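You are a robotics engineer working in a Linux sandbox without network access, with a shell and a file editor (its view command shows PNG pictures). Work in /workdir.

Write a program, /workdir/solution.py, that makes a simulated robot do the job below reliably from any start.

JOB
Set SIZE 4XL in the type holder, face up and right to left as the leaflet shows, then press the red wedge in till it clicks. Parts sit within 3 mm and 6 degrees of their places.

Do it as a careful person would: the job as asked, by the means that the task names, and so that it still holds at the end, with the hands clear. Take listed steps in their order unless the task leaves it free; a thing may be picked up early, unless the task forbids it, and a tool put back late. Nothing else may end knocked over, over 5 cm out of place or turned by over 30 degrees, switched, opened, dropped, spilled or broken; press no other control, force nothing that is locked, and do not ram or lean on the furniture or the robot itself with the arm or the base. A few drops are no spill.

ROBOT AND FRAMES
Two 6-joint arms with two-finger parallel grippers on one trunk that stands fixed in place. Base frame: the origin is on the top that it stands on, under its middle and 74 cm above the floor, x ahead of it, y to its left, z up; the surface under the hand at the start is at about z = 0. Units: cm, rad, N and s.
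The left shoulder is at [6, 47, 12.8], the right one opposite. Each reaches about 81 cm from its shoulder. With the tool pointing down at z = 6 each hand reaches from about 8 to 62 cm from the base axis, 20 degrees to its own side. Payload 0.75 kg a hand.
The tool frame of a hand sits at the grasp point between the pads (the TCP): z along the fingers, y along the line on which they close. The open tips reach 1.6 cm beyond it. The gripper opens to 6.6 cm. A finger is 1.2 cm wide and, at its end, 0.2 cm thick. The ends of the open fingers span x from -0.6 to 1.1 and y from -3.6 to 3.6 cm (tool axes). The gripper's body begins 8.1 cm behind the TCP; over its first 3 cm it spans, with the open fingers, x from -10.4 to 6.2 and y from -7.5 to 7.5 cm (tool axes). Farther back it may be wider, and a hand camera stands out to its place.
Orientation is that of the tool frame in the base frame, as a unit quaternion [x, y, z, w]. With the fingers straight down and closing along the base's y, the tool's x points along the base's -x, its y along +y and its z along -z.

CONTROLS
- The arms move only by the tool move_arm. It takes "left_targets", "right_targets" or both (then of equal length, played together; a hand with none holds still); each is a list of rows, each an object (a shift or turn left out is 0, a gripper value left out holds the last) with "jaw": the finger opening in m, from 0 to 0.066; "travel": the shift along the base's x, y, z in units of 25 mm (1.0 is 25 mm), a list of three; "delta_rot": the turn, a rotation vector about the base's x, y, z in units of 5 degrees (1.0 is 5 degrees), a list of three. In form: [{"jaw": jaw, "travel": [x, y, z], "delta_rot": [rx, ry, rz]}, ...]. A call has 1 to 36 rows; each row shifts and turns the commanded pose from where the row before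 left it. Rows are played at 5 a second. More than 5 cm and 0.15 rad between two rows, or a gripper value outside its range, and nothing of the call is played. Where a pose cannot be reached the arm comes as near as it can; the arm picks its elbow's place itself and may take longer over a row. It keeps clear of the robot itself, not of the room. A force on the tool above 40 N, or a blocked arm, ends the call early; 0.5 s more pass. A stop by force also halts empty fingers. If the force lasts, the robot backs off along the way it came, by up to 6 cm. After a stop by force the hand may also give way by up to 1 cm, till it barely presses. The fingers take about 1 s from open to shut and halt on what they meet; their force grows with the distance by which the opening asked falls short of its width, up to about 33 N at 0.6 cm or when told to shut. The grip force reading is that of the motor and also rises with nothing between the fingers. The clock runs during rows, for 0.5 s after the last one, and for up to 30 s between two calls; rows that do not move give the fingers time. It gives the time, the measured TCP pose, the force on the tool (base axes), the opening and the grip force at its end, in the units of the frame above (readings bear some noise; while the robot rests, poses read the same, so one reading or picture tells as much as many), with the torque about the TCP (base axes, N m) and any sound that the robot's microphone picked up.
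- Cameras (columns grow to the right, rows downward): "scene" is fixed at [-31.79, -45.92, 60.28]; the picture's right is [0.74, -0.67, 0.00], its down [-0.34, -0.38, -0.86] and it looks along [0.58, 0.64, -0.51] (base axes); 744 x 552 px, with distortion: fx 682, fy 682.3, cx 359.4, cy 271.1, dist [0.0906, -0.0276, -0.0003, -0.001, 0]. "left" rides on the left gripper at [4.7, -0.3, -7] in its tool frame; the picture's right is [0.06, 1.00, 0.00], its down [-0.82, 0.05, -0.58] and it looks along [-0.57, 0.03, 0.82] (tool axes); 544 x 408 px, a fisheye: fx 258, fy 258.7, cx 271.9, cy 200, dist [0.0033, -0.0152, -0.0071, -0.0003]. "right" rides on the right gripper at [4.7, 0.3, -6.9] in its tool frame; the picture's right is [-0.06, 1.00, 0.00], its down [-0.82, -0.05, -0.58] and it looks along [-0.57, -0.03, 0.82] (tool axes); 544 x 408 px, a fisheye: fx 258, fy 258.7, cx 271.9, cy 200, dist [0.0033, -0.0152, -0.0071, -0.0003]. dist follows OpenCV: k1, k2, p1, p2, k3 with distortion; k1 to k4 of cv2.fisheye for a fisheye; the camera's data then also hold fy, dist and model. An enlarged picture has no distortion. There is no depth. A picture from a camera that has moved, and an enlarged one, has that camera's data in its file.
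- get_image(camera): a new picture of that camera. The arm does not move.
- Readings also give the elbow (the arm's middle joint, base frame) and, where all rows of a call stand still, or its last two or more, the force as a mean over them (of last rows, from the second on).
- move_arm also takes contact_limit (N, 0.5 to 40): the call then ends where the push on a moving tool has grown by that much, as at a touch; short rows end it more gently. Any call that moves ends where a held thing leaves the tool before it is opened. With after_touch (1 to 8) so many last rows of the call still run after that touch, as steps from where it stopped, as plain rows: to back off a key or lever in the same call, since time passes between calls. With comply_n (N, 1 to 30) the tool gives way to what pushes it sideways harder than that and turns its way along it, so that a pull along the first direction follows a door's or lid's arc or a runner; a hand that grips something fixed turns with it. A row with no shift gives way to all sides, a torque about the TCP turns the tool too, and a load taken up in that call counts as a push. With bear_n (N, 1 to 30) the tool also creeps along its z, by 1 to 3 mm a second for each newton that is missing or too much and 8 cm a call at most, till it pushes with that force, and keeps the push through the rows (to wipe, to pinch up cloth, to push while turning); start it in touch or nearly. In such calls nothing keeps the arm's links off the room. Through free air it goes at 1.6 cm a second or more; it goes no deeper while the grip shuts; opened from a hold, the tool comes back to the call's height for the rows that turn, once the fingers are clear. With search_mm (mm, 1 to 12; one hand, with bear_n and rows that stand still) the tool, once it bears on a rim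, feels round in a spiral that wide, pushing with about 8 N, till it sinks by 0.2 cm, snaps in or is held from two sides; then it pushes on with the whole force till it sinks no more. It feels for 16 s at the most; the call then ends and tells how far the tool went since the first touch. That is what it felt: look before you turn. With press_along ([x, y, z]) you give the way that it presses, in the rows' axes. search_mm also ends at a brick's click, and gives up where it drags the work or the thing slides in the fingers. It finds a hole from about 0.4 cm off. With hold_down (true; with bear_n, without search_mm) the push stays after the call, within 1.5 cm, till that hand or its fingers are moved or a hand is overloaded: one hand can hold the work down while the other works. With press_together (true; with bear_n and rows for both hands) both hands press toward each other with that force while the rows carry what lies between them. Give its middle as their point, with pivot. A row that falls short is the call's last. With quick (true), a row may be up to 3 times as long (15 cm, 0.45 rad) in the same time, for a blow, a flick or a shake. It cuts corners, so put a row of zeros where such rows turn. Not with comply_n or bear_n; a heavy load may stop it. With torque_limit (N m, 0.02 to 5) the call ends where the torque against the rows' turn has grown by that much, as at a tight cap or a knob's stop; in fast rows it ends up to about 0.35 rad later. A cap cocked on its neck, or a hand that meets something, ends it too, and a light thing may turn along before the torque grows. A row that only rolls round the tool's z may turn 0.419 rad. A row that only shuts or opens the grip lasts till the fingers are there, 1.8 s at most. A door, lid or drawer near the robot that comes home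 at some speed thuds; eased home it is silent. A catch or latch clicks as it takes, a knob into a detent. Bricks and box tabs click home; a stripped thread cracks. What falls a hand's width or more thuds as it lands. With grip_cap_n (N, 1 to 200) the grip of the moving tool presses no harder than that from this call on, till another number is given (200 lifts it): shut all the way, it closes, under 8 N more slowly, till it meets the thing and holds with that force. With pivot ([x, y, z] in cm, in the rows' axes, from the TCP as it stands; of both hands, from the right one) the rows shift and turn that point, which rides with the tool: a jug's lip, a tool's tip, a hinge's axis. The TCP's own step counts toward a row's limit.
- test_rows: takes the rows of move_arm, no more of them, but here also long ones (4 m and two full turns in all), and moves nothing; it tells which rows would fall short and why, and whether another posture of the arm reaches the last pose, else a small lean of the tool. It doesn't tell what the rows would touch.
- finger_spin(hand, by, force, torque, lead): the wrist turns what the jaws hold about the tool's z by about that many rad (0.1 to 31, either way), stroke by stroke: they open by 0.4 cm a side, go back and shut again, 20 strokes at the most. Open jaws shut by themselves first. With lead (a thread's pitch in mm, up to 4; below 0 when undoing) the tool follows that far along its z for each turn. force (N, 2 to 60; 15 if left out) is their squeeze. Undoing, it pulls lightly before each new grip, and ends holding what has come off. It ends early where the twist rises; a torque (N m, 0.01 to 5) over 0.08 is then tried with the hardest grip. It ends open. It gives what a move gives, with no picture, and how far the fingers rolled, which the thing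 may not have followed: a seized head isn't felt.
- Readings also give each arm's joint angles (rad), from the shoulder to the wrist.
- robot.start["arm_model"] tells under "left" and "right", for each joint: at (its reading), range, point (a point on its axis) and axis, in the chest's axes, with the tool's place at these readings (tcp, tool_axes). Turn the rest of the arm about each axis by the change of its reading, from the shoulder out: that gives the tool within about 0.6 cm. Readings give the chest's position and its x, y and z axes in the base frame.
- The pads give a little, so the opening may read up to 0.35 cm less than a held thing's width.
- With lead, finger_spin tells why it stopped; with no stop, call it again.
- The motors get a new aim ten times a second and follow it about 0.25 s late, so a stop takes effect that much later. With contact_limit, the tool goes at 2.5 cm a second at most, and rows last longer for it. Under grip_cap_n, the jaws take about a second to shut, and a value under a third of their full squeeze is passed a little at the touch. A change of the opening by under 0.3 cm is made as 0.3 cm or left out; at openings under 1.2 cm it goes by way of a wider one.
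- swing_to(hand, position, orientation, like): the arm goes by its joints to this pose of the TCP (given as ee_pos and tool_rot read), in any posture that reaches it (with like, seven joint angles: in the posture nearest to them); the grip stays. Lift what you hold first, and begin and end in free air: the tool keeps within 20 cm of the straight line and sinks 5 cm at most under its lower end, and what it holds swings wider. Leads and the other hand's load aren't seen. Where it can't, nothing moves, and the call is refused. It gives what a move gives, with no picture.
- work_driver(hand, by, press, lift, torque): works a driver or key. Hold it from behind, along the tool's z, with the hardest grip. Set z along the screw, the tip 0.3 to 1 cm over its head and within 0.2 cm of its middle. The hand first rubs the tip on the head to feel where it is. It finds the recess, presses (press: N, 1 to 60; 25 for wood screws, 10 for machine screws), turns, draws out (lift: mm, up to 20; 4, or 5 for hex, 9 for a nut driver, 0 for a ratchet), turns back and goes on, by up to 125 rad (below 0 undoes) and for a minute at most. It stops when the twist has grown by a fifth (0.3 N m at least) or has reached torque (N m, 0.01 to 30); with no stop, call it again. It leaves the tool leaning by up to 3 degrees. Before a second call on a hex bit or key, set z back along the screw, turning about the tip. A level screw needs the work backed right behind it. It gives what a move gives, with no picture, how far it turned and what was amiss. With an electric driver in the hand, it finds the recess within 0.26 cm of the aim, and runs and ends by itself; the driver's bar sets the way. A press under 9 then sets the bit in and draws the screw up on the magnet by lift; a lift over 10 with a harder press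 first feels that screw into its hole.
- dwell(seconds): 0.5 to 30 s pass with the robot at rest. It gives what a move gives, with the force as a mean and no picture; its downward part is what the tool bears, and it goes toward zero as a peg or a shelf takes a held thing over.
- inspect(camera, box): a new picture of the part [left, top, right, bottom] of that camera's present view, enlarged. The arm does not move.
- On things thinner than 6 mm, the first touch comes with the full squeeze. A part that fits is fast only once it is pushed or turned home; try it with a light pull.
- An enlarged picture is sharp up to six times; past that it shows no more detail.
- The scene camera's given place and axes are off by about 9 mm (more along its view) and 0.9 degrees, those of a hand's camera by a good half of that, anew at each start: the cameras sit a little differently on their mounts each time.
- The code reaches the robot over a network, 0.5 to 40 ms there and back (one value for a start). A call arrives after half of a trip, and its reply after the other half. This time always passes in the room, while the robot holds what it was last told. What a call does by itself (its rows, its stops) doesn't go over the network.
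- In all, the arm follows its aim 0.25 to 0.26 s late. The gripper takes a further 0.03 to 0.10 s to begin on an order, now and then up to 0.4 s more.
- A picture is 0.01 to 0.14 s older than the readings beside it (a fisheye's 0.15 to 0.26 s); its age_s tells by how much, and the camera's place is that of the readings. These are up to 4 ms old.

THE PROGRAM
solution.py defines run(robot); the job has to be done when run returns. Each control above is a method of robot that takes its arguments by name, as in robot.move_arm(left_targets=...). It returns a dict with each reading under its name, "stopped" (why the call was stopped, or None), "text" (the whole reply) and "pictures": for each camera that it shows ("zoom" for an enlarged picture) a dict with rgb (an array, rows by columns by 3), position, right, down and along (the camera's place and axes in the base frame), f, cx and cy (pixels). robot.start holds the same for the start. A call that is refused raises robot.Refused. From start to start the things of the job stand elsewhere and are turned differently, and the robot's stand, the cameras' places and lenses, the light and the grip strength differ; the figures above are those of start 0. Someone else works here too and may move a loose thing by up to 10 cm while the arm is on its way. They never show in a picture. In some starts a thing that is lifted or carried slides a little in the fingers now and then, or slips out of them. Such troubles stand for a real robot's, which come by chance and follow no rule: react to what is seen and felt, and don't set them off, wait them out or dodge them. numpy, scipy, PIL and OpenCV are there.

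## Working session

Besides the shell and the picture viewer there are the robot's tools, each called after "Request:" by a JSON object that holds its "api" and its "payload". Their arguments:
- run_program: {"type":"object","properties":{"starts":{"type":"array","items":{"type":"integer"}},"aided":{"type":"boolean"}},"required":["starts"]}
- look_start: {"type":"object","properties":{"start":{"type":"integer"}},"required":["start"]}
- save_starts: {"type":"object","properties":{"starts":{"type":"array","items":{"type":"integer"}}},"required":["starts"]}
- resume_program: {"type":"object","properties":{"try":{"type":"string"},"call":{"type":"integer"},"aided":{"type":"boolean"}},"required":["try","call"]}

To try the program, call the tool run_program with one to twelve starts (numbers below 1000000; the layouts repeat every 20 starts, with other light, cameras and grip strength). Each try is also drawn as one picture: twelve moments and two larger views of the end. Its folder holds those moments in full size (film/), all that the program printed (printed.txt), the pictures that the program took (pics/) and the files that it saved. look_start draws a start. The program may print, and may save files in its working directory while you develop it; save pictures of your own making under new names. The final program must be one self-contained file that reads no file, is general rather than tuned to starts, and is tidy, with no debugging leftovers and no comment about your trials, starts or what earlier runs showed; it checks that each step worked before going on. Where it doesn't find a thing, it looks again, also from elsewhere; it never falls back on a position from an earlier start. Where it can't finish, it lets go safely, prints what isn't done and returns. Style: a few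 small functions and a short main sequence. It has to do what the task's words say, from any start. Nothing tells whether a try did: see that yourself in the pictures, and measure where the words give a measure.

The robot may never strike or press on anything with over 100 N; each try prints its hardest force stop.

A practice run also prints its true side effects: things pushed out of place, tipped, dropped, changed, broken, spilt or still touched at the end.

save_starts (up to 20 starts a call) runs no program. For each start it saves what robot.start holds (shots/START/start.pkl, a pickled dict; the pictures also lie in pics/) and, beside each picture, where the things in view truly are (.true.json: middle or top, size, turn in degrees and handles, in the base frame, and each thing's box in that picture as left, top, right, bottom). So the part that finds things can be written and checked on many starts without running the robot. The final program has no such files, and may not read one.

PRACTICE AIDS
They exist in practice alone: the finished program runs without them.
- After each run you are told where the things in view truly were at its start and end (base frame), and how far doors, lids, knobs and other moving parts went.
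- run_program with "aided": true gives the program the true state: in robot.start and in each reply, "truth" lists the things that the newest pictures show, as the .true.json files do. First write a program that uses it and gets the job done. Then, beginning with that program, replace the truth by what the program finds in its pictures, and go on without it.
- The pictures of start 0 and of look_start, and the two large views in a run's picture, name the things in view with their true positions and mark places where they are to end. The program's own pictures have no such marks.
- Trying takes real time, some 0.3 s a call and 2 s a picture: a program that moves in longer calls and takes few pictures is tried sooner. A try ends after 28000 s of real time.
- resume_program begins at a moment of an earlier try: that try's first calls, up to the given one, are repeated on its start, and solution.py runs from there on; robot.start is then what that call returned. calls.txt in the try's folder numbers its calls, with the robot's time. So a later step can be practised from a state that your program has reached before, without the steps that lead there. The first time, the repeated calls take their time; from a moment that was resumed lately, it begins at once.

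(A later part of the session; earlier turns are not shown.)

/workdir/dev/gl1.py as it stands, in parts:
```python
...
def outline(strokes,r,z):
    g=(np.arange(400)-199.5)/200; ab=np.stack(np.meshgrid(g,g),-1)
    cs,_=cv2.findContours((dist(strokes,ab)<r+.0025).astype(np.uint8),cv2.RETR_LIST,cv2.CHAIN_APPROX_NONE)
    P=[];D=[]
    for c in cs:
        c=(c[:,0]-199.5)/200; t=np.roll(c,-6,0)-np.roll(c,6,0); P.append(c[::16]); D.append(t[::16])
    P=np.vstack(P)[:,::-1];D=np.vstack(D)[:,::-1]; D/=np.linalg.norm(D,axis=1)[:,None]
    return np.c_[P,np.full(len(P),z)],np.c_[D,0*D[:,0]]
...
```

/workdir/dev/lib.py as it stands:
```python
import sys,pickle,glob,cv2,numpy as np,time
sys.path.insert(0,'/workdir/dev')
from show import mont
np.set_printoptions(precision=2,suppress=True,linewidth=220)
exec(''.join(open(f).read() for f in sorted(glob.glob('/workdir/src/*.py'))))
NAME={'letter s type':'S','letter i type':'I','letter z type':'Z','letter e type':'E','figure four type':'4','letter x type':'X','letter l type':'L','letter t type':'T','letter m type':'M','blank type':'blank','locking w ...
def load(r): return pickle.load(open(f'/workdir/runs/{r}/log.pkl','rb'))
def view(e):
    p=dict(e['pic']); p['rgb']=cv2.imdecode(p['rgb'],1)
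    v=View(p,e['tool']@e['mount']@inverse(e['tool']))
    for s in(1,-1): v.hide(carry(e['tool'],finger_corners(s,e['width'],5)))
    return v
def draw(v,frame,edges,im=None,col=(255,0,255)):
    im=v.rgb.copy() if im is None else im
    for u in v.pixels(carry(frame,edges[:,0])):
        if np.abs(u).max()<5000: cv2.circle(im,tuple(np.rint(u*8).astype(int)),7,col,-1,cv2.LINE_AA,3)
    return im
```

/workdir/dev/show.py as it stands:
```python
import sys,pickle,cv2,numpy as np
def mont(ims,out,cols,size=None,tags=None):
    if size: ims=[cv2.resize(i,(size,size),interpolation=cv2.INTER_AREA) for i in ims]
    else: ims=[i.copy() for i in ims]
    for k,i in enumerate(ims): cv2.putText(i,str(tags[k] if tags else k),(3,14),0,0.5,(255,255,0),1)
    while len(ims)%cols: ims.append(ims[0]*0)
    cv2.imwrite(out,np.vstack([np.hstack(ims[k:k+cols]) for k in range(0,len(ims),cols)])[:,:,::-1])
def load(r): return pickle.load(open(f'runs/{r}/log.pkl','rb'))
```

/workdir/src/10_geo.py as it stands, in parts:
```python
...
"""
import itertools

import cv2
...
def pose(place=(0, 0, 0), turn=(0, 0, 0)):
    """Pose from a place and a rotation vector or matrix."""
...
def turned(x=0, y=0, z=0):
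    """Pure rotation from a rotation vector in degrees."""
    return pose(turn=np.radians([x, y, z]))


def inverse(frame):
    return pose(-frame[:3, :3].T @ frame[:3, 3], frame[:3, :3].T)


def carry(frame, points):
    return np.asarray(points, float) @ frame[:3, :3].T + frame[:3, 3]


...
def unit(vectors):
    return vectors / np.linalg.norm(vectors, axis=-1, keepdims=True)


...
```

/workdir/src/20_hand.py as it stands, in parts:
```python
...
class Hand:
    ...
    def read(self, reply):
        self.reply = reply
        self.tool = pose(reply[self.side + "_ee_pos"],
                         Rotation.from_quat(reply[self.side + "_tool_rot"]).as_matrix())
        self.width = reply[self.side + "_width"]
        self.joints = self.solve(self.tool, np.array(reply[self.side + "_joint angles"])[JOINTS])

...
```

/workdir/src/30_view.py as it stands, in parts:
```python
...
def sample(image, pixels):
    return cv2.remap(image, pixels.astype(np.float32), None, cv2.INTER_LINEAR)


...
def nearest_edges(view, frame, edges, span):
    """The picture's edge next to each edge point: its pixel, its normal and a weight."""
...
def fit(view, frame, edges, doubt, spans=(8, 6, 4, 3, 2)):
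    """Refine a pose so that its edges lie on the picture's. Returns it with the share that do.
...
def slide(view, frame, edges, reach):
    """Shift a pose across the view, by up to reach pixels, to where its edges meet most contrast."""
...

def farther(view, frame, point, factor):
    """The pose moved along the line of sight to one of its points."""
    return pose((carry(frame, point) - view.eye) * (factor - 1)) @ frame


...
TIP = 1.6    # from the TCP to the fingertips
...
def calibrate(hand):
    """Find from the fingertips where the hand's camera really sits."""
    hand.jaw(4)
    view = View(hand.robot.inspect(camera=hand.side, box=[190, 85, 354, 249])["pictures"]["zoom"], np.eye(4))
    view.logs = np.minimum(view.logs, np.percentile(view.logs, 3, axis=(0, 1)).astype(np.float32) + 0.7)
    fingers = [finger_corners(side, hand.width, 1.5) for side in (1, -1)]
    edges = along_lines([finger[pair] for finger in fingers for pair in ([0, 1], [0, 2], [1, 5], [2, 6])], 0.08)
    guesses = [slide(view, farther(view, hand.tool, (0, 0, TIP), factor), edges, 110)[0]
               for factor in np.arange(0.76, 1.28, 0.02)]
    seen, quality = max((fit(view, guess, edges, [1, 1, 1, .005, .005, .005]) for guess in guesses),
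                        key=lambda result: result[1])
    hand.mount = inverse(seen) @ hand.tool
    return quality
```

View /workdir/dev/a.png

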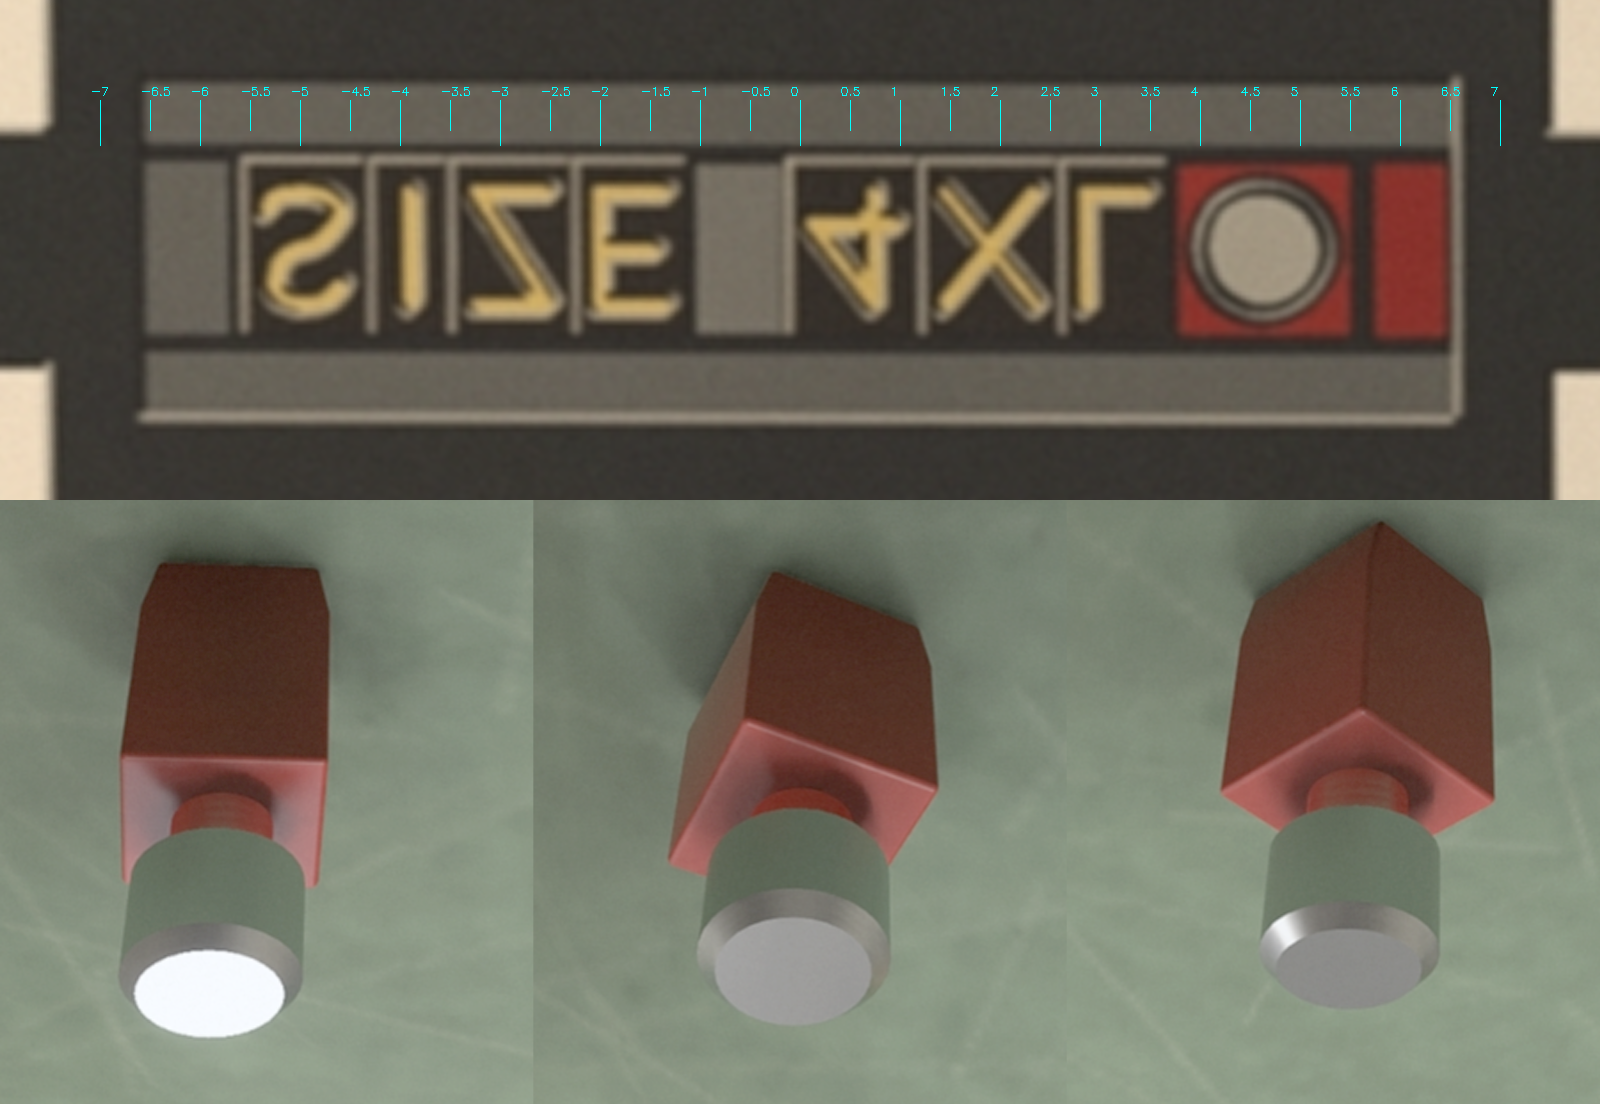

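```bash
cd /workdir
python - <<'E'
s=open('src/30_view.py').read()
a=s.index("def farther(")
s=s[:a]+'''def register(view, guesses, outline, doubt, reach):
    """The best fit from several rough poses. outline gives the edges seen from an eye in the thing's frame."""
    def edges(frame):
        return outline(carry(inverse(frame), view.eye))

    slid = sorted((slide(view, guess, edges(guess), reach) for guess in guesses), key=lambda result: -result[1])
    return max((fit(view, frame, edges(frame), doubt) for frame, _ in slid[:6]), key=lambda result: result[1])


'''+s[a:]
a=s.index("    guesses = [slide(view, farther")
s=s[:a]+'''    guesses = [farther(view, hand.tool, (0, 0, TIP), factor) for factor in np.arange(0.76, 1.28, 0.015)]
    seen, quality = register(view, guesses, lambda eye: edges, [1, 1, 1, .005, .005, .005], 110)
    hand.mount = inverse(seen) @ hand.tool
    return quality

'''
open('src/30_view.py','w').write(s)
s=open('src/10_geo.py').read().replace("import itertools\n","import functools\nimport itertools\n"); open('src/10_geo.py','w').write(s)
E
cat > src/40_parts.py <<'E'

# ---------------------------------------------------------------- the parts and the holder

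ROW = ["S", "I", "Z", "E", "blank", "4", "X", "L", "wedge"]    # from the holder's right end
WIDTH = {"S": 1.22, "I": 0.8, "Z": 1.18, "E": 1.11, "blank": 1.0, "4": 1.31, "X": 1.37, "L": 1.1,
         "wedge": 1.8, "T": 1.43, "M": 1.6}
DEPTH, FACE, STROKE = 1.8, 2.3, 0.118
SHOULDER = {name: 2.08 for name in WIDTH} | {"blank": 2.0, "wedge": 2.2}
GLYPHS = {    # middle lines of the strokes, as (y, x)
    "S": [[(.37, .42), (.27, .54), (.02, .61), (-.22, .55), (-.32, .42), (-.28, .23), (-.15, .07), (.22, -.06),
           (.37, -.3), (.29, -.5), (0, -.57), (-.29, -.52), (-.39, -.37)]],
    "I": [[(0, -.575), (0, .575)]],
    "Z": [[(-.365, .58), (.365, .58), (-.365, -.58), (.365, -.58)]],
    "E": [[(.33, .58), (-.335, .58), (-.335, -.58), (.33, -.58)], [(-.335, .02), (.225, .02)]],
    "4": [[(.215, -.575), (.215, .575), (-.415, -.255), (.435, -.255)]],
    "X": [[(-.46, -.575), (.46, .575)], [(-.46, .575), (.46, -.575)]],
    "L": [[(-.315, .58), (-.315, -.58), (.345, -.58)]],
    "T": [[(-.485, .575), (.485, .575)], [(0, .575), (0, -.58)]],
    "M": [[(-.57, -.58), (-.57, .58), (0, -.24), (.57, .58), (.57, -.58)]],
}
EITHER_WAY = ("I", "Z", "X", "blank", "wedge")    # the same after half a turn
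FLOOR, RIM, SLOT_END = 4.6, 5.4, 5.61
WP = dict(f=.75, t=.5, r0=.6, z0=4.05, r1=.72, z1=3.85, z2=2.85)


def seat(name):
    """A part's place in the holder's frame; the row is spread evenly over the slot."""
    gap = (2 * SLOT_END - sum(WIDTH[part] for part in ROW)) / (len(ROW) + 1)
    before = sum(WIDTH[part] + gap for part in ROW[:ROW.index(name)])
    return pose((0, before + gap + WIDTH[name] / 2 - SLOT_END, FLOOR))


def box(low, high):
    return np.array(list(itertools.product(*zip(low, high))), float)


def corners(name):
    """Corners of a box round a part."""
    height = {"blank": SHOULDER["blank"], "wedge": 4.05}.get(name, FACE)
    return box((-DEPTH / 2, -WIDTH[name] / 2, 0), (DEPTH / 2, WIDTH[name] / 2, height))


def circle(radius, height):
    angles = np.linspace(0, 2 * np.pi, 25)
    return np.c_[radius * np.cos(angles), radius * np.sin(angles), np.full(25, height)]


@functools.cache
def glyph_picture(name):
    """A type's face at 200 pixels a cm, with x down the rows and y along the columns."""
    picture = np.zeros((400, 400), np.uint8)
    for stroke in GLYPHS[name]:
        cv2.polylines(picture, [np.rint(np.array(stroke) * 200 + 200).astype(np.int32)], False, 1, int(STROKE * 400))
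    return picture


@functools.cache
def glyph_edges(name):
    edges = []
    for contour in cv2.findContours(glyph_picture(name), cv2.RETR_LIST, cv2.CHAIN_APPROX_NONE)[0]:
        points = np.c_[(contour[:, 0, ::-1] - 200) / 200, np.full(len(contour), FACE)]
        edges.append(np.stack([points, unit(np.roll(points, -6, 0) - np.roll(points, 6, 0))], axis=1)[::16])
    return np.concatenate(edges)


def behind(eye, points, low, high):
    """Which points a box hides from an eye."""
    with np.errstate(divide="ignore"):
        near, far = np.sort([(low - eye) / (points - eye), (high - eye) / (points - eye)], axis=0)
    return (near.max(axis=1) < np.minimum(far.min(axis=1), 0.99)) & (far.min(axis=1) > 0)


def part_outline(name, eye):
    """The edges of a part that show from an eye in its frame."""
    half, top = WIDTH[name] / 2, SHOULDER[name]
    right = [(WP['f'], 0), (half, WP['t']), (half, top)] if name == "wedge" else [(half, 0), (half, top)]
    section = np.array([(0, y, z) for y, z in right] + [(0, -y, z) for y, z in right[::-1]])
    following = np.roll(section, -1, axis=0)
    facing = (unit(np.cross(following - section, (1, 0, 0))) * unit(eye - section)).sum(axis=1)
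    ends, lines = np.array([(DEPTH / 2, 0, 0), (-DEPTH / 2, 0, 0)]), []
    for index, (start, end) in enumerate(zip(section, following)):
        candidates = [(start + ends, facing[index], facing[index - 1])]
        candidates += [([start + side, end + side], facing[index], unit(side) @ unit(eye - side)) for side in ends]
        for line, first, second in candidates:
            under_glyph = name in GLYPHS and line[0][2] == line[1][2] == top and min(first, second) < -0.12
            if max(first, second) > 0.05 and not under_glyph:
                lines.append(line)
    edges = along_lines(lines, 0.12)
    if name in GLYPHS and unit(eye - (0, 0, FACE))[2] > 0.2:
        edges = np.r_[edges, glyph_edges(name)]
    if name == "wedge":
        edges = edges[~behind(eye, edges[:, 0], (-.68, -.68, WP['z2']), (.68, .68, WP['z0']))]
        rings = circle(WP['r0'], WP['z0']), circle(WP['r1'], WP['z1'])
        edges = np.r_[edges, along_lines([ring[k:k + 2] for ring in rings for k in range(24)], 1)[::3]]
    return edges


def holder_outline(eye):
    """The edges of the holder that show from an eye in its frame; those across it are sampled more densely."""
    def lengthwise(x, start, end, z):
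        return [((side * x, start, z), (side * x, end, z)) for side in (1, -1)]

    def across(y, start, end, z):
        return [((side * start, y, z), (side * end, y, z)) for side in (1, -1)]

    edges = np.r_[
        along_lines(lengthwise(1.728, -6.5, 6.5, RIM) + lengthwise(1.022, -6.5, 5.6, RIM)
                    + lengthwise(0.942, 5.75, 6.55, RIM + .02) + lengthwise(3.44, -7, 7, .82)
                    + lengthwise(1.19, 7.7, 9.7, .54) + lengthwise(1.19, -9.7, -7.7, .54), 0.25),
        along_lines(across(-6.6, 0, 1.6, RIM) + across(6.6, 0, 1.6, RIM) + across(-5.69, 0, .9, RIM)
                    + across(5.696, 0, .9, RIM + .02) + across(7.52, 1.5, 3.1, .82) + across(-7.52, 1.5, 3.1, .82)
                    + across(9.77, 0, 1.1, .54) + across(-9.77, 0, 1.1, .54), 0.1)]
    return edges[~behind(eye, edges[:, 0], (-1.65, -6.55, 3.6), (1.65, 6.55, RIM - .05))]

E
cat > src/45_spot.py <<'E'

# ---------------------------------------------------------------- spotting things in a picture

class TopView:
    """A picture redrawn on a level plane, as greenness, warmth and brightness relative to the table."""
    SCALE = 20    # pixels a cm

    def __init__(self, view, height):
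        self.view = view
        sight = view.camera[:3, 2]
        distance = (height - view.eye[2]) / sight[2]
        half = int(min(distance * 400 / view.f, 18) * self.SCALE)
        self.origin = view.eye + sight * distance - np.array([half, half, 0]) / self.SCALE
        pixels = view.pixels(self.place(np.dstack(np.mgrid[:2 * half, :2 * half][::-1])))
        red, green, blue = cv2.split(cv2.GaussianBlur(view.logs, (0, 0), 0.3 * view.f / distance / self.SCALE))
        tints = np.dstack([green - (red + blue) / 2, red - blue, (red + green + blue) / 3])
        table = tints[(tints[..., 0] > 0.1) & (tints[..., 1] < 0.45)]
        tints -= np.median(table, axis=0) if len(table) > 5000 else (0.15, 0.1, 4.6)
        self.green, self.warm, self.bright = cv2.split(sample(tints, pixels))
        self.shown = sample(view.shown, pixels) > 0.99

    def place(self, pixels):
        return self.origin + np.insert(np.array(pixels, float), 2, 0, axis=-1) / self.SCALE

    def blobs(self, mask, bridge=1):
        """For each patch of a mask: its pose (x along its length), length, breadth and filled share."""
        mask = cv2.morphologyEx((mask & self.shown).astype(np.uint8), cv2.MORPH_OPEN, np.ones((3, 3)))
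        mask = cv2.morphologyEx(mask, cv2.MORPH_CLOSE, np.ones((bridge, bridge)))
        for contour in cv2.findContours(mask, cv2.RETR_LIST, cv2.CHAIN_APPROX_NONE)[0]:
            middle, size, angle = cv2.minAreaRect(contour)
            if min(size) > 1 and cv2.contourArea(contour, True) < 0:
                frame = pose(self.place(middle)) @ turned(z=angle + 90 * (size[1] > size[0]))
                yield frame, (max(size) + 1) / self.SCALE, (min(size) + 1) / self.SCALE, \
                    cv2.contourArea(contour) / np.prod(size)

    def strokes(self):
        disc = cv2.getStructuringElement(cv2.MORPH_ELLIPSE, (13, 13))
        return (cv2.morphologyEx(self.bright, cv2.MORPH_TOPHAT, disc) > 0.4) & (self.green > -0.25)

    def grey(self):
        return (self.green < -0.08) & (self.green > -0.24) & (self.warm < 0.22) & (self.bright > -0.3)

    def red(self):
        return (self.green < -0.3) & (self.warm > 0.3)

    def brass(self):
        return (self.green > 0.02) & (self.warm > 0.55)


def match_glyphs(view, faces):
    """For each letter, the best score and the part's pose among rough poses of a face's middle."""
    grid = np.dstack([*(np.mgrid[:40, :40] - 19.5) / 16, np.zeros((40, 40))])
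    sharpness = view.f / np.linalg.norm(faces[0][:3, 3] - view.eye) / 16
    yellow = cv2.GaussianBlur(view.rgb @ np.float32([0.5, 0.5, -0.3]), (0, 0), 0.4 * sharpness)
    patches = sample(yellow, view.pixels(np.concatenate([carry(face, grid) for face in faces])))
    results = {}
    for name in GLYPHS:
        margin = int(16 - 8 * WIDTH[name])
        template = cv2.resize(glyph_picture(name).astype(np.float32), (32, 32), interpolation=cv2.INTER_AREA)
        scores = cv2.matchTemplate(patches[:, margin:-margin], cv2.GaussianBlur(template, (3, 3), 0.6)[2:-2, margin:-margin],
                                   cv2.TM_CCOEFF_NORMED)
        scores[np.arange(len(scores)) % 40 > 12] = 0
        _, score, _, (column, row) = cv2.minMaxLoc(scores)
        results[name] = score, faces[row // 40] @ pose(((row % 40 - 6) / 16, (column - 4) / 16, -FACE))
    return results


def spot_letters(top):
    """Name, score and rough pose of each standing letter."""
    for middle, length, _, _ in top.blobs(top.strokes(), bridge=3):
        if 1.05 < length < 2.1:
            faces = [farther(top.view, middle, (0, 0, 0), factor) @ turned(z=yaw)
                     for factor in (0.86, 0.93, 1, 1.07, 1.14) for yaw in range(0, 360, 8)]
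            name, (score, frame) = max(match_glyphs(top.view, faces).items(), key=lambda item: item[1][0])
            if score > 0.7:
                yield name, score, frame

E
cat > /tmp/w.py <<'E'
exec(open('/workdir/dev/lib.py').read())
from scipy.optimize import least_squares
L=[e for e in load('013_start0') if e['tag']=='locking wedge']; V=[view(e) for e in L]; F=[]
for v in V:
    g=[farther(v,pose((15.7,9.7,0))@turned(z=48+a),(0,0,2),k) for a in(-5,0,5) for k in np.arange(.85,1.16,.05)]
    f,q=register(v,g,lambda e:part_outline('wedge',e),[1,1,1,.05,.05,.1],110); F.append(f); print(q)
names=['f','t','r0','z0','r1','z1','top','w','d']
def setp(x):
    global DEPTH
    for k,a in zip(names[:6],x): WP[k]=a
    SHOULDER['wedge']=x[6]; WIDTH['wedge']=x[7]; DEPTH=x[8]
x0=np.array([.75,.5,.6,4.05,.72,3.85,2.2,1.8,1.8])
al=along_lines
along_lines=lambda l,g: al(l,g) if g==1 else np.array([(a+s*(b-a),unit(b-a)) for a,b in np.array(l,float) for s in np.linspace(.1,.9,10)])
bh=behind
for span in(12,8,6,4,3):
    behind=lambda eye,p,lo,hi: np.zeros(len(p),bool)
    eyes=[carry(inverse(f),v.eye) for f,v in zip(F,V)]; setp(x0); M=[]
    for v,f,ey in zip(V,F,eyes):
        E=part_outline('wedge',ey); m,n,w,_=nearest_edges(v,f,E,span); M.append((m,n,w*~(bh(ey,E[:,0],(-.7,-.7,2.85),(.7,.7,4.05))&(E[:,0,2]<3))))
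    def res(x):
        setp(x); out=[[(x[7]+x[8]-3.6)*200]]
        for i,(v,f,ey,(m,n,w)) in enumerate(zip(V,F,eyes,M)):
            d=x[9+6*i:][:6]; E=part_outline('wedge',ey)
            out.append(((v.pixels(carry(f@pose(d[:3],d[3:]),E[:,0]))-m)*n).sum(1)*np.sqrt(w))
        return np.concatenate(out)
    s=least_squares(res,np.r_[x0,np.zeros(36)],loss='cauchy',max_nfev=8); x0=s.x[:9]
    F=[f@pose(s.x[9+6*i:][:3],s.x[12+6*i:][:3]) for i,f in enumerate(F)]; print(dict(zip(names,x0.round(3).tolist())),np.median(abs(s.fun)))
behind=bh; along_lines=al; setp(x0)
mont([draw(v,f,part_outline('wedge',carry(inverse(f),v.eye)))[70:450,120:420] for v,f in zip(V,F)],'dev/a.png',6)
E
OMP_NUM_THREADS=1 python /tmp/w.py
```

```text
0.7425915377957004
0.6815442341129955
0.5076045584171376
0.6429775850272473
0.5991218519506988
0.5237285614013671Traceback (most recent call last):
  File "/tmp/w.py", line 27, in <module>
    s=least_squares(res,np.r_[x0,np.zeros(36)],loss='cauchy',max_nfev=8); x0=s.x[:9]
    return func(*args, **kwargs)
    result = trf(vector_fun.fun, vector_fun.jac, x0, f0, J0, lb, ub, ftol, xtol,
                 gtol, max_nfev, x_scale, loss_function, tr_solver,
                 tr_options.copy(), verbose, callback=callback_wrapped)
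    return trf_no_bounds(
        fun, jac, x0, f0, J0, ftol, xtol, gtol, max_nfev, x_scale,
        loss_function, tr_solver, tr_options, verbose, callback=callback)
    f_new = fun(x_new)
    self._update_fun()
    ~~~~~~~~~~~~~~~~^^
    self.f = self.fun_wrapped(xp_copy(self.x))
             ~~~~~~~~~~~~~~~~^^^^^^^^^^^^^^^^^
    return np.atleast_1d(self.fun(x))
                         ~~~~~~~~^^^
    return self.f(x, *self.args, **self.kwargs)
           ~~~~~~^^^^^^^^^^^^^^^^^^^^^^^^^^^^^^
  File "/tmp/w.py", line 25, in res
    out.append(((v.pixels(carry(f@pose(d[:3],d[3:]),E[:,0]))-m)*n).sum(1)*np.sqrt(w))
                 ~~~~~~~~~~~~~~~~~~~~~~~~~~~~~~~~~~~~~~~~~~~^~
ValueError: operands could not be broadcast together with shapes (178,2) (158,2) 
```

View /workdir/dev/a.png

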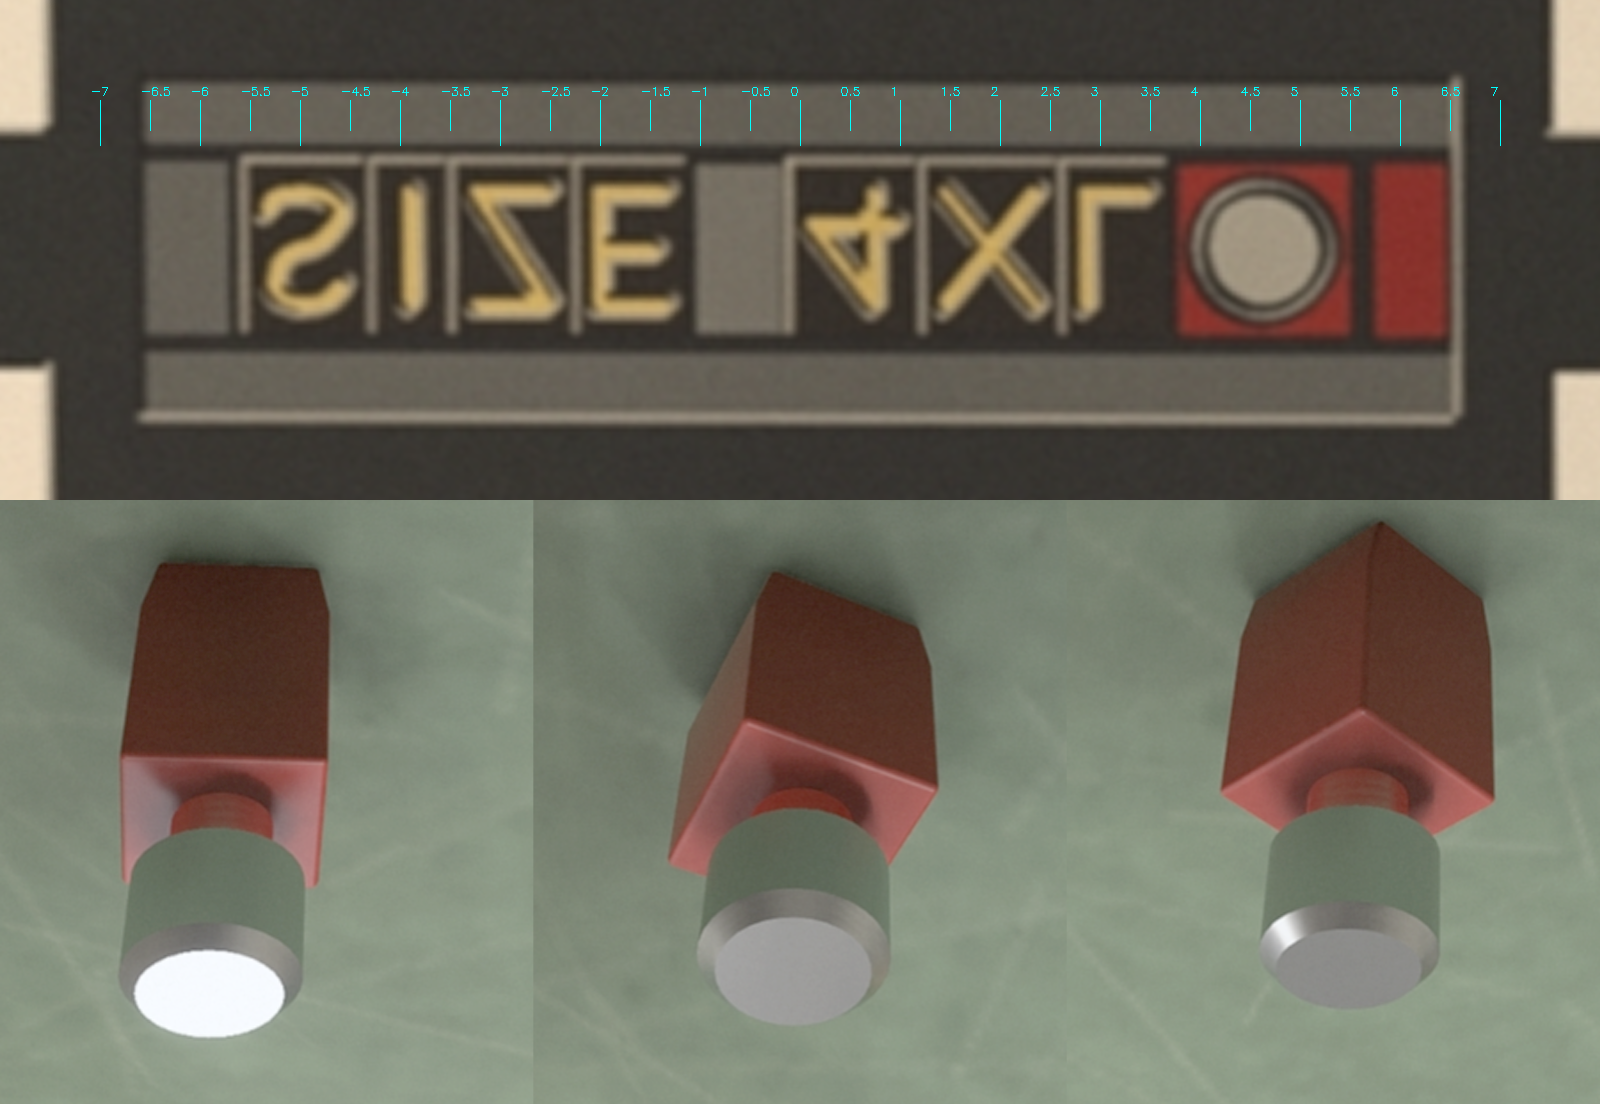

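```bash
cd /workdir; wc -l src/*; cat src/10_geo.py src/20_hand.py
```

```text
   57 src/10_geo.py
  133 src/20_hand.py
  139 src/30_view.py
  114 src/40_parts.py
   77 src/45_spot.py
   29 src/50_plan.py
  549 total
"""Sets SIZE 4XL in the type holder and locks it with the red wedge.

Lengths are in cm, angles in rad unless named otherwise; poses are 4 x 4 matrices.
A part's frame sits at the middle of its foot: x is the letter's up, y runs along
the row, z is up. The holder's frame sits on the table under its middle.
The arms read their pose well only relative to nearby poses, so every fine move
is planned from a picture that the same hand has just taken.
"""
import functools
import itertools

import cv2
import numpy as np
from scipy.spatial.transform import Rotation


# ---------------------------------------------------------------- geometry

def pose(place=(0, 0, 0), turn=(0, 0, 0)):
    """Pose from a place and a rotation vector or matrix."""
    turn = np.array(turn, float)
    result = np.eye(4)
    result[:3, :3] = turn if turn.ndim == 2 else cv2.Rodrigues(turn)[0]
    result[:3, 3] = place
    return result


def turned(x=0, y=0, z=0):
    """Pure rotation from a rotation vector in degrees."""
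    return pose(turn=np.radians([x, y, z]))


def inverse(frame):
    return pose(-frame[:3, :3].T @ frame[:3, 3], frame[:3, :3].T)


def carry(frame, points):
    return np.asarray(points, float) @ frame[:3, :3].T + frame[:3, 3]


def offset(start, end):
    """Shift and rotation vector, in the base's axes, that lead from one pose to another."""
    turn = cv2.Rodrigues(end[:3, :3] @ start[:3, :3].T)[0]
    return np.r_[end[:3, 3] - start[:3, 3], turn.ravel()]


def raised(frame, height):
    return pose((0, 0, height)) @ frame


def unit(vectors):
    return vectors / np.linalg.norm(vectors, axis=-1, keepdims=True)


class Trouble(Exception):
    """A step did not work."""


# ---------------------------------------------------------------- the arms

JOINTS = [0, 1, 3, 4, 5, 6]
FRICTION_PLAY = np.array([3, 13, 5, 1, 4, 2]) / 1000    # how far a joint trails its aim
BACK_OFF = np.array([12, 28, 24, 20, 22, 16]) / 1000    # enough to unstick each joint
STILL = {"travel": [0, 0, 0]}
DOWN = turned(y=180)


class Hand:
    """One arm with its gripper and camera."""

    def __init__(self, robot, side):
        self.robot, self.side = robot, side
        self.sign = 1 if side == "left" else -1
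        model = robot.start["arm_model"][side]
        chest = np.array(robot.start["chest position"])
        self.zero = np.array(model["at"])[JOINTS]
        self.limits = np.array(model["range"])[JOINTS]
        self.pivots = np.array(model["point"])[JOINTS] + chest
        self.axes = unit(np.array(model["axis"])[JOINTS])
        self.zero_tool = pose(model["tcp"] + chest, np.transpose(model["tool_axes"]))
        self.play = np.zeros(6)
        self.mount = np.eye(4)     # correction of the camera's place, in the tool frame
        self.read(robot.start)

    def read(self, reply):
        self.reply = reply
        self.tool = pose(reply[self.side + "_ee_pos"],
                         Rotation.from_quat(reply[self.side + "_tool_rot"]).as_matrix())
        self.width = reply[self.side + "_width"]
        self.joints = self.solve(self.tool, np.array(reply[self.side + "_joint angles"])[JOINTS])

    def forward(self, joints):
        """Tool pose and Jacobian."""
        frame, axes, pivots = np.eye(4), [], []
        for axis, pivot, angle in zip(self.axes, self.pivots, joints - self.zero):
            axes.append(frame[:3, :3] @ axis)
            pivots.append(carry(frame, pivot))
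            turn = cv2.Rodrigues(axis * angle)[0]
            frame = frame @ pose(pivot - turn @ pivot, turn)
        frame = frame @ self.zero_tool
        return frame, np.c_[np.cross(axes, frame[:3, 3] - np.array(pivots)), axes].T

    def solve(self, tool, joints):
        """The joint angles nearest to the given ones that give a tool pose, or come closest."""
        for _ in range(25):
            frame, jacobian = self.forward(joints)
            error = offset(frame, tool)
            if np.abs(error).max() < 1e-4:
                break
            step = np.linalg.solve(jacobian.T @ jacobian + 1e-6 * np.eye(6), jacobian.T @ error)
            joints = joints + step / max(1, np.abs(step).max() / 0.5)
        return joints

    def posture(self, tool):
        """Elbow-up joint angles for a tool pose, or None if it is not well within reach."""
        wrist = carry(tool, (0, 0, -20)) - self.pivots[1]
        if not 20 < np.linalg.norm(wrist) < 58.5:
            return None
        bearing = np.arctan2(wrist[1], wrist[0])
        roll = (np.arctan2(-tool[0, 1], tool[1, 1]) - bearing + np.pi) % (2 * np.pi) - np.pi
        joints = self.solve(tool, np.array([-self.sign * bearing, 0.2, 1.3, 0, 1.6, self.sign * roll]))
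        joints[5] = (joints[5] + np.pi) % (2 * np.pi) - np.pi
        inside = (joints > self.limits[:, 0] + 0.15) & (joints < self.limits[:, 1] - 0.15)
        reached = np.abs(offset(self.forward(joints)[0], tool)).max() < 0.01
        return joints if inside.all() and reached and abs(joints[3]) < 1.3 else None

    def follow(self, path, **options):
        """Play a list of joint angles, with each joint's aim led by its friction."""
        joints = self.joints
        aim, rows = self.forward(joints + self.play)[0], []
        for goal in path:
            self.play = np.clip(self.play + 4 * (goal - joints), -FRICTION_PLAY, FRICTION_PLAY)
            joints, last, aim = goal, aim, self.forward(goal + self.play)[0]
            step = offset(last, aim)
            rows.append({"travel": list(step[:3] / 2.5), "delta_rot": list(np.degrees(step[3:]) / 5)})
        rows.append(STILL)
        for first in range(0, len(rows), 36):
            self.read(self.robot.move_arm(**{self.side + "_targets": rows[first:first + 36]}, **options))
            if self.reply["stopped"]:
                self.play = np.zeros(6)
                break

    def move(self, tool, pace=2.5, **options):
        """Move the TCP along a straight line, by about pace per row."""
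        near = np.linalg.norm(offset(self.tool, tool)[3:]) < 0.3
        goal = self.solve(tool, self.joints) if near else self.posture(tool)
        if goal is None:
            raise Trouble("a pose is out of reach")
        shift = tool[:3, 3] - self.tool[:3, 3]
        count = int(max(np.linalg.norm(shift) / pace, np.abs(goal - self.joints)[3:].sum() / 0.1)) + 1
        path = []
        for share in np.arange(1, count + 1) / count:
            joints = self.joints + share * (goal - self.joints)
            turn = self.forward(joints)[0][:3, :3]
            path.append(self.solve(pose(self.tool[:3, 3] + share * shift, turn), joints))
        self.follow(path, **options)

    def shift(self, by, pace=2.5, **options):
        self.move(pose(by) @ self.tool, pace, **options)

    def settle(self, tool, within, tries=8):
        """Come to rest within the given distances (tool axes) of a pose in free air.

        Joints stick, so each try backs all of them off and comes in the same way,
        from above, with the aim corrected by the last miss.
        """
        jacobian = self.forward(self.joints)[1]
        up = np.sign(np.linalg.solve(jacobian, [0, 0, 1, 0, 0, 0]))
        against = -np.sign(jacobian[:2, 0] @ jacobian[:2, 3])
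        back = BACK_OFF * [1, up[1], up[2], against, up[4], 1]
        for attempt in range(tries):
            miss = offset(self.tool, tool)
            miss[3:] *= np.abs(miss[3:]) > 0.008
            if attempt and (np.abs(miss[:3] @ tool[:3, :3]) < within).all() and np.abs(miss[3:]).max() < 0.02:
                return
            miss *= 1 if attempt < 2 else 0.75
            goal = self.solve(pose(self.tool[:3, 3] + miss[:3], pose(turn=miss[3:])[:3, :3] @ self.tool[:3, :3]),
                              self.joints)
            self.follow([(self.joints + goal + back) / 2] + [goal + back * share for share in (1, 1, .75, .5, .25, 0)])

    def jaw(self, width):
        self.read(self.robot.move_arm(**{self.side + "_targets": [{"jaw": width / 100}, STILL]}))

    def picture(self, box):
        picture = self.robot.inspect(camera=self.side, box=box)["pictures"]["zoom"]
        view = View(picture, self.tool @ self.mount @ inverse(self.tool))
        for side in (1, -1):
            view.hide(carry(self.tool, finger_corners(side, self.width, 5)))
        return view
```

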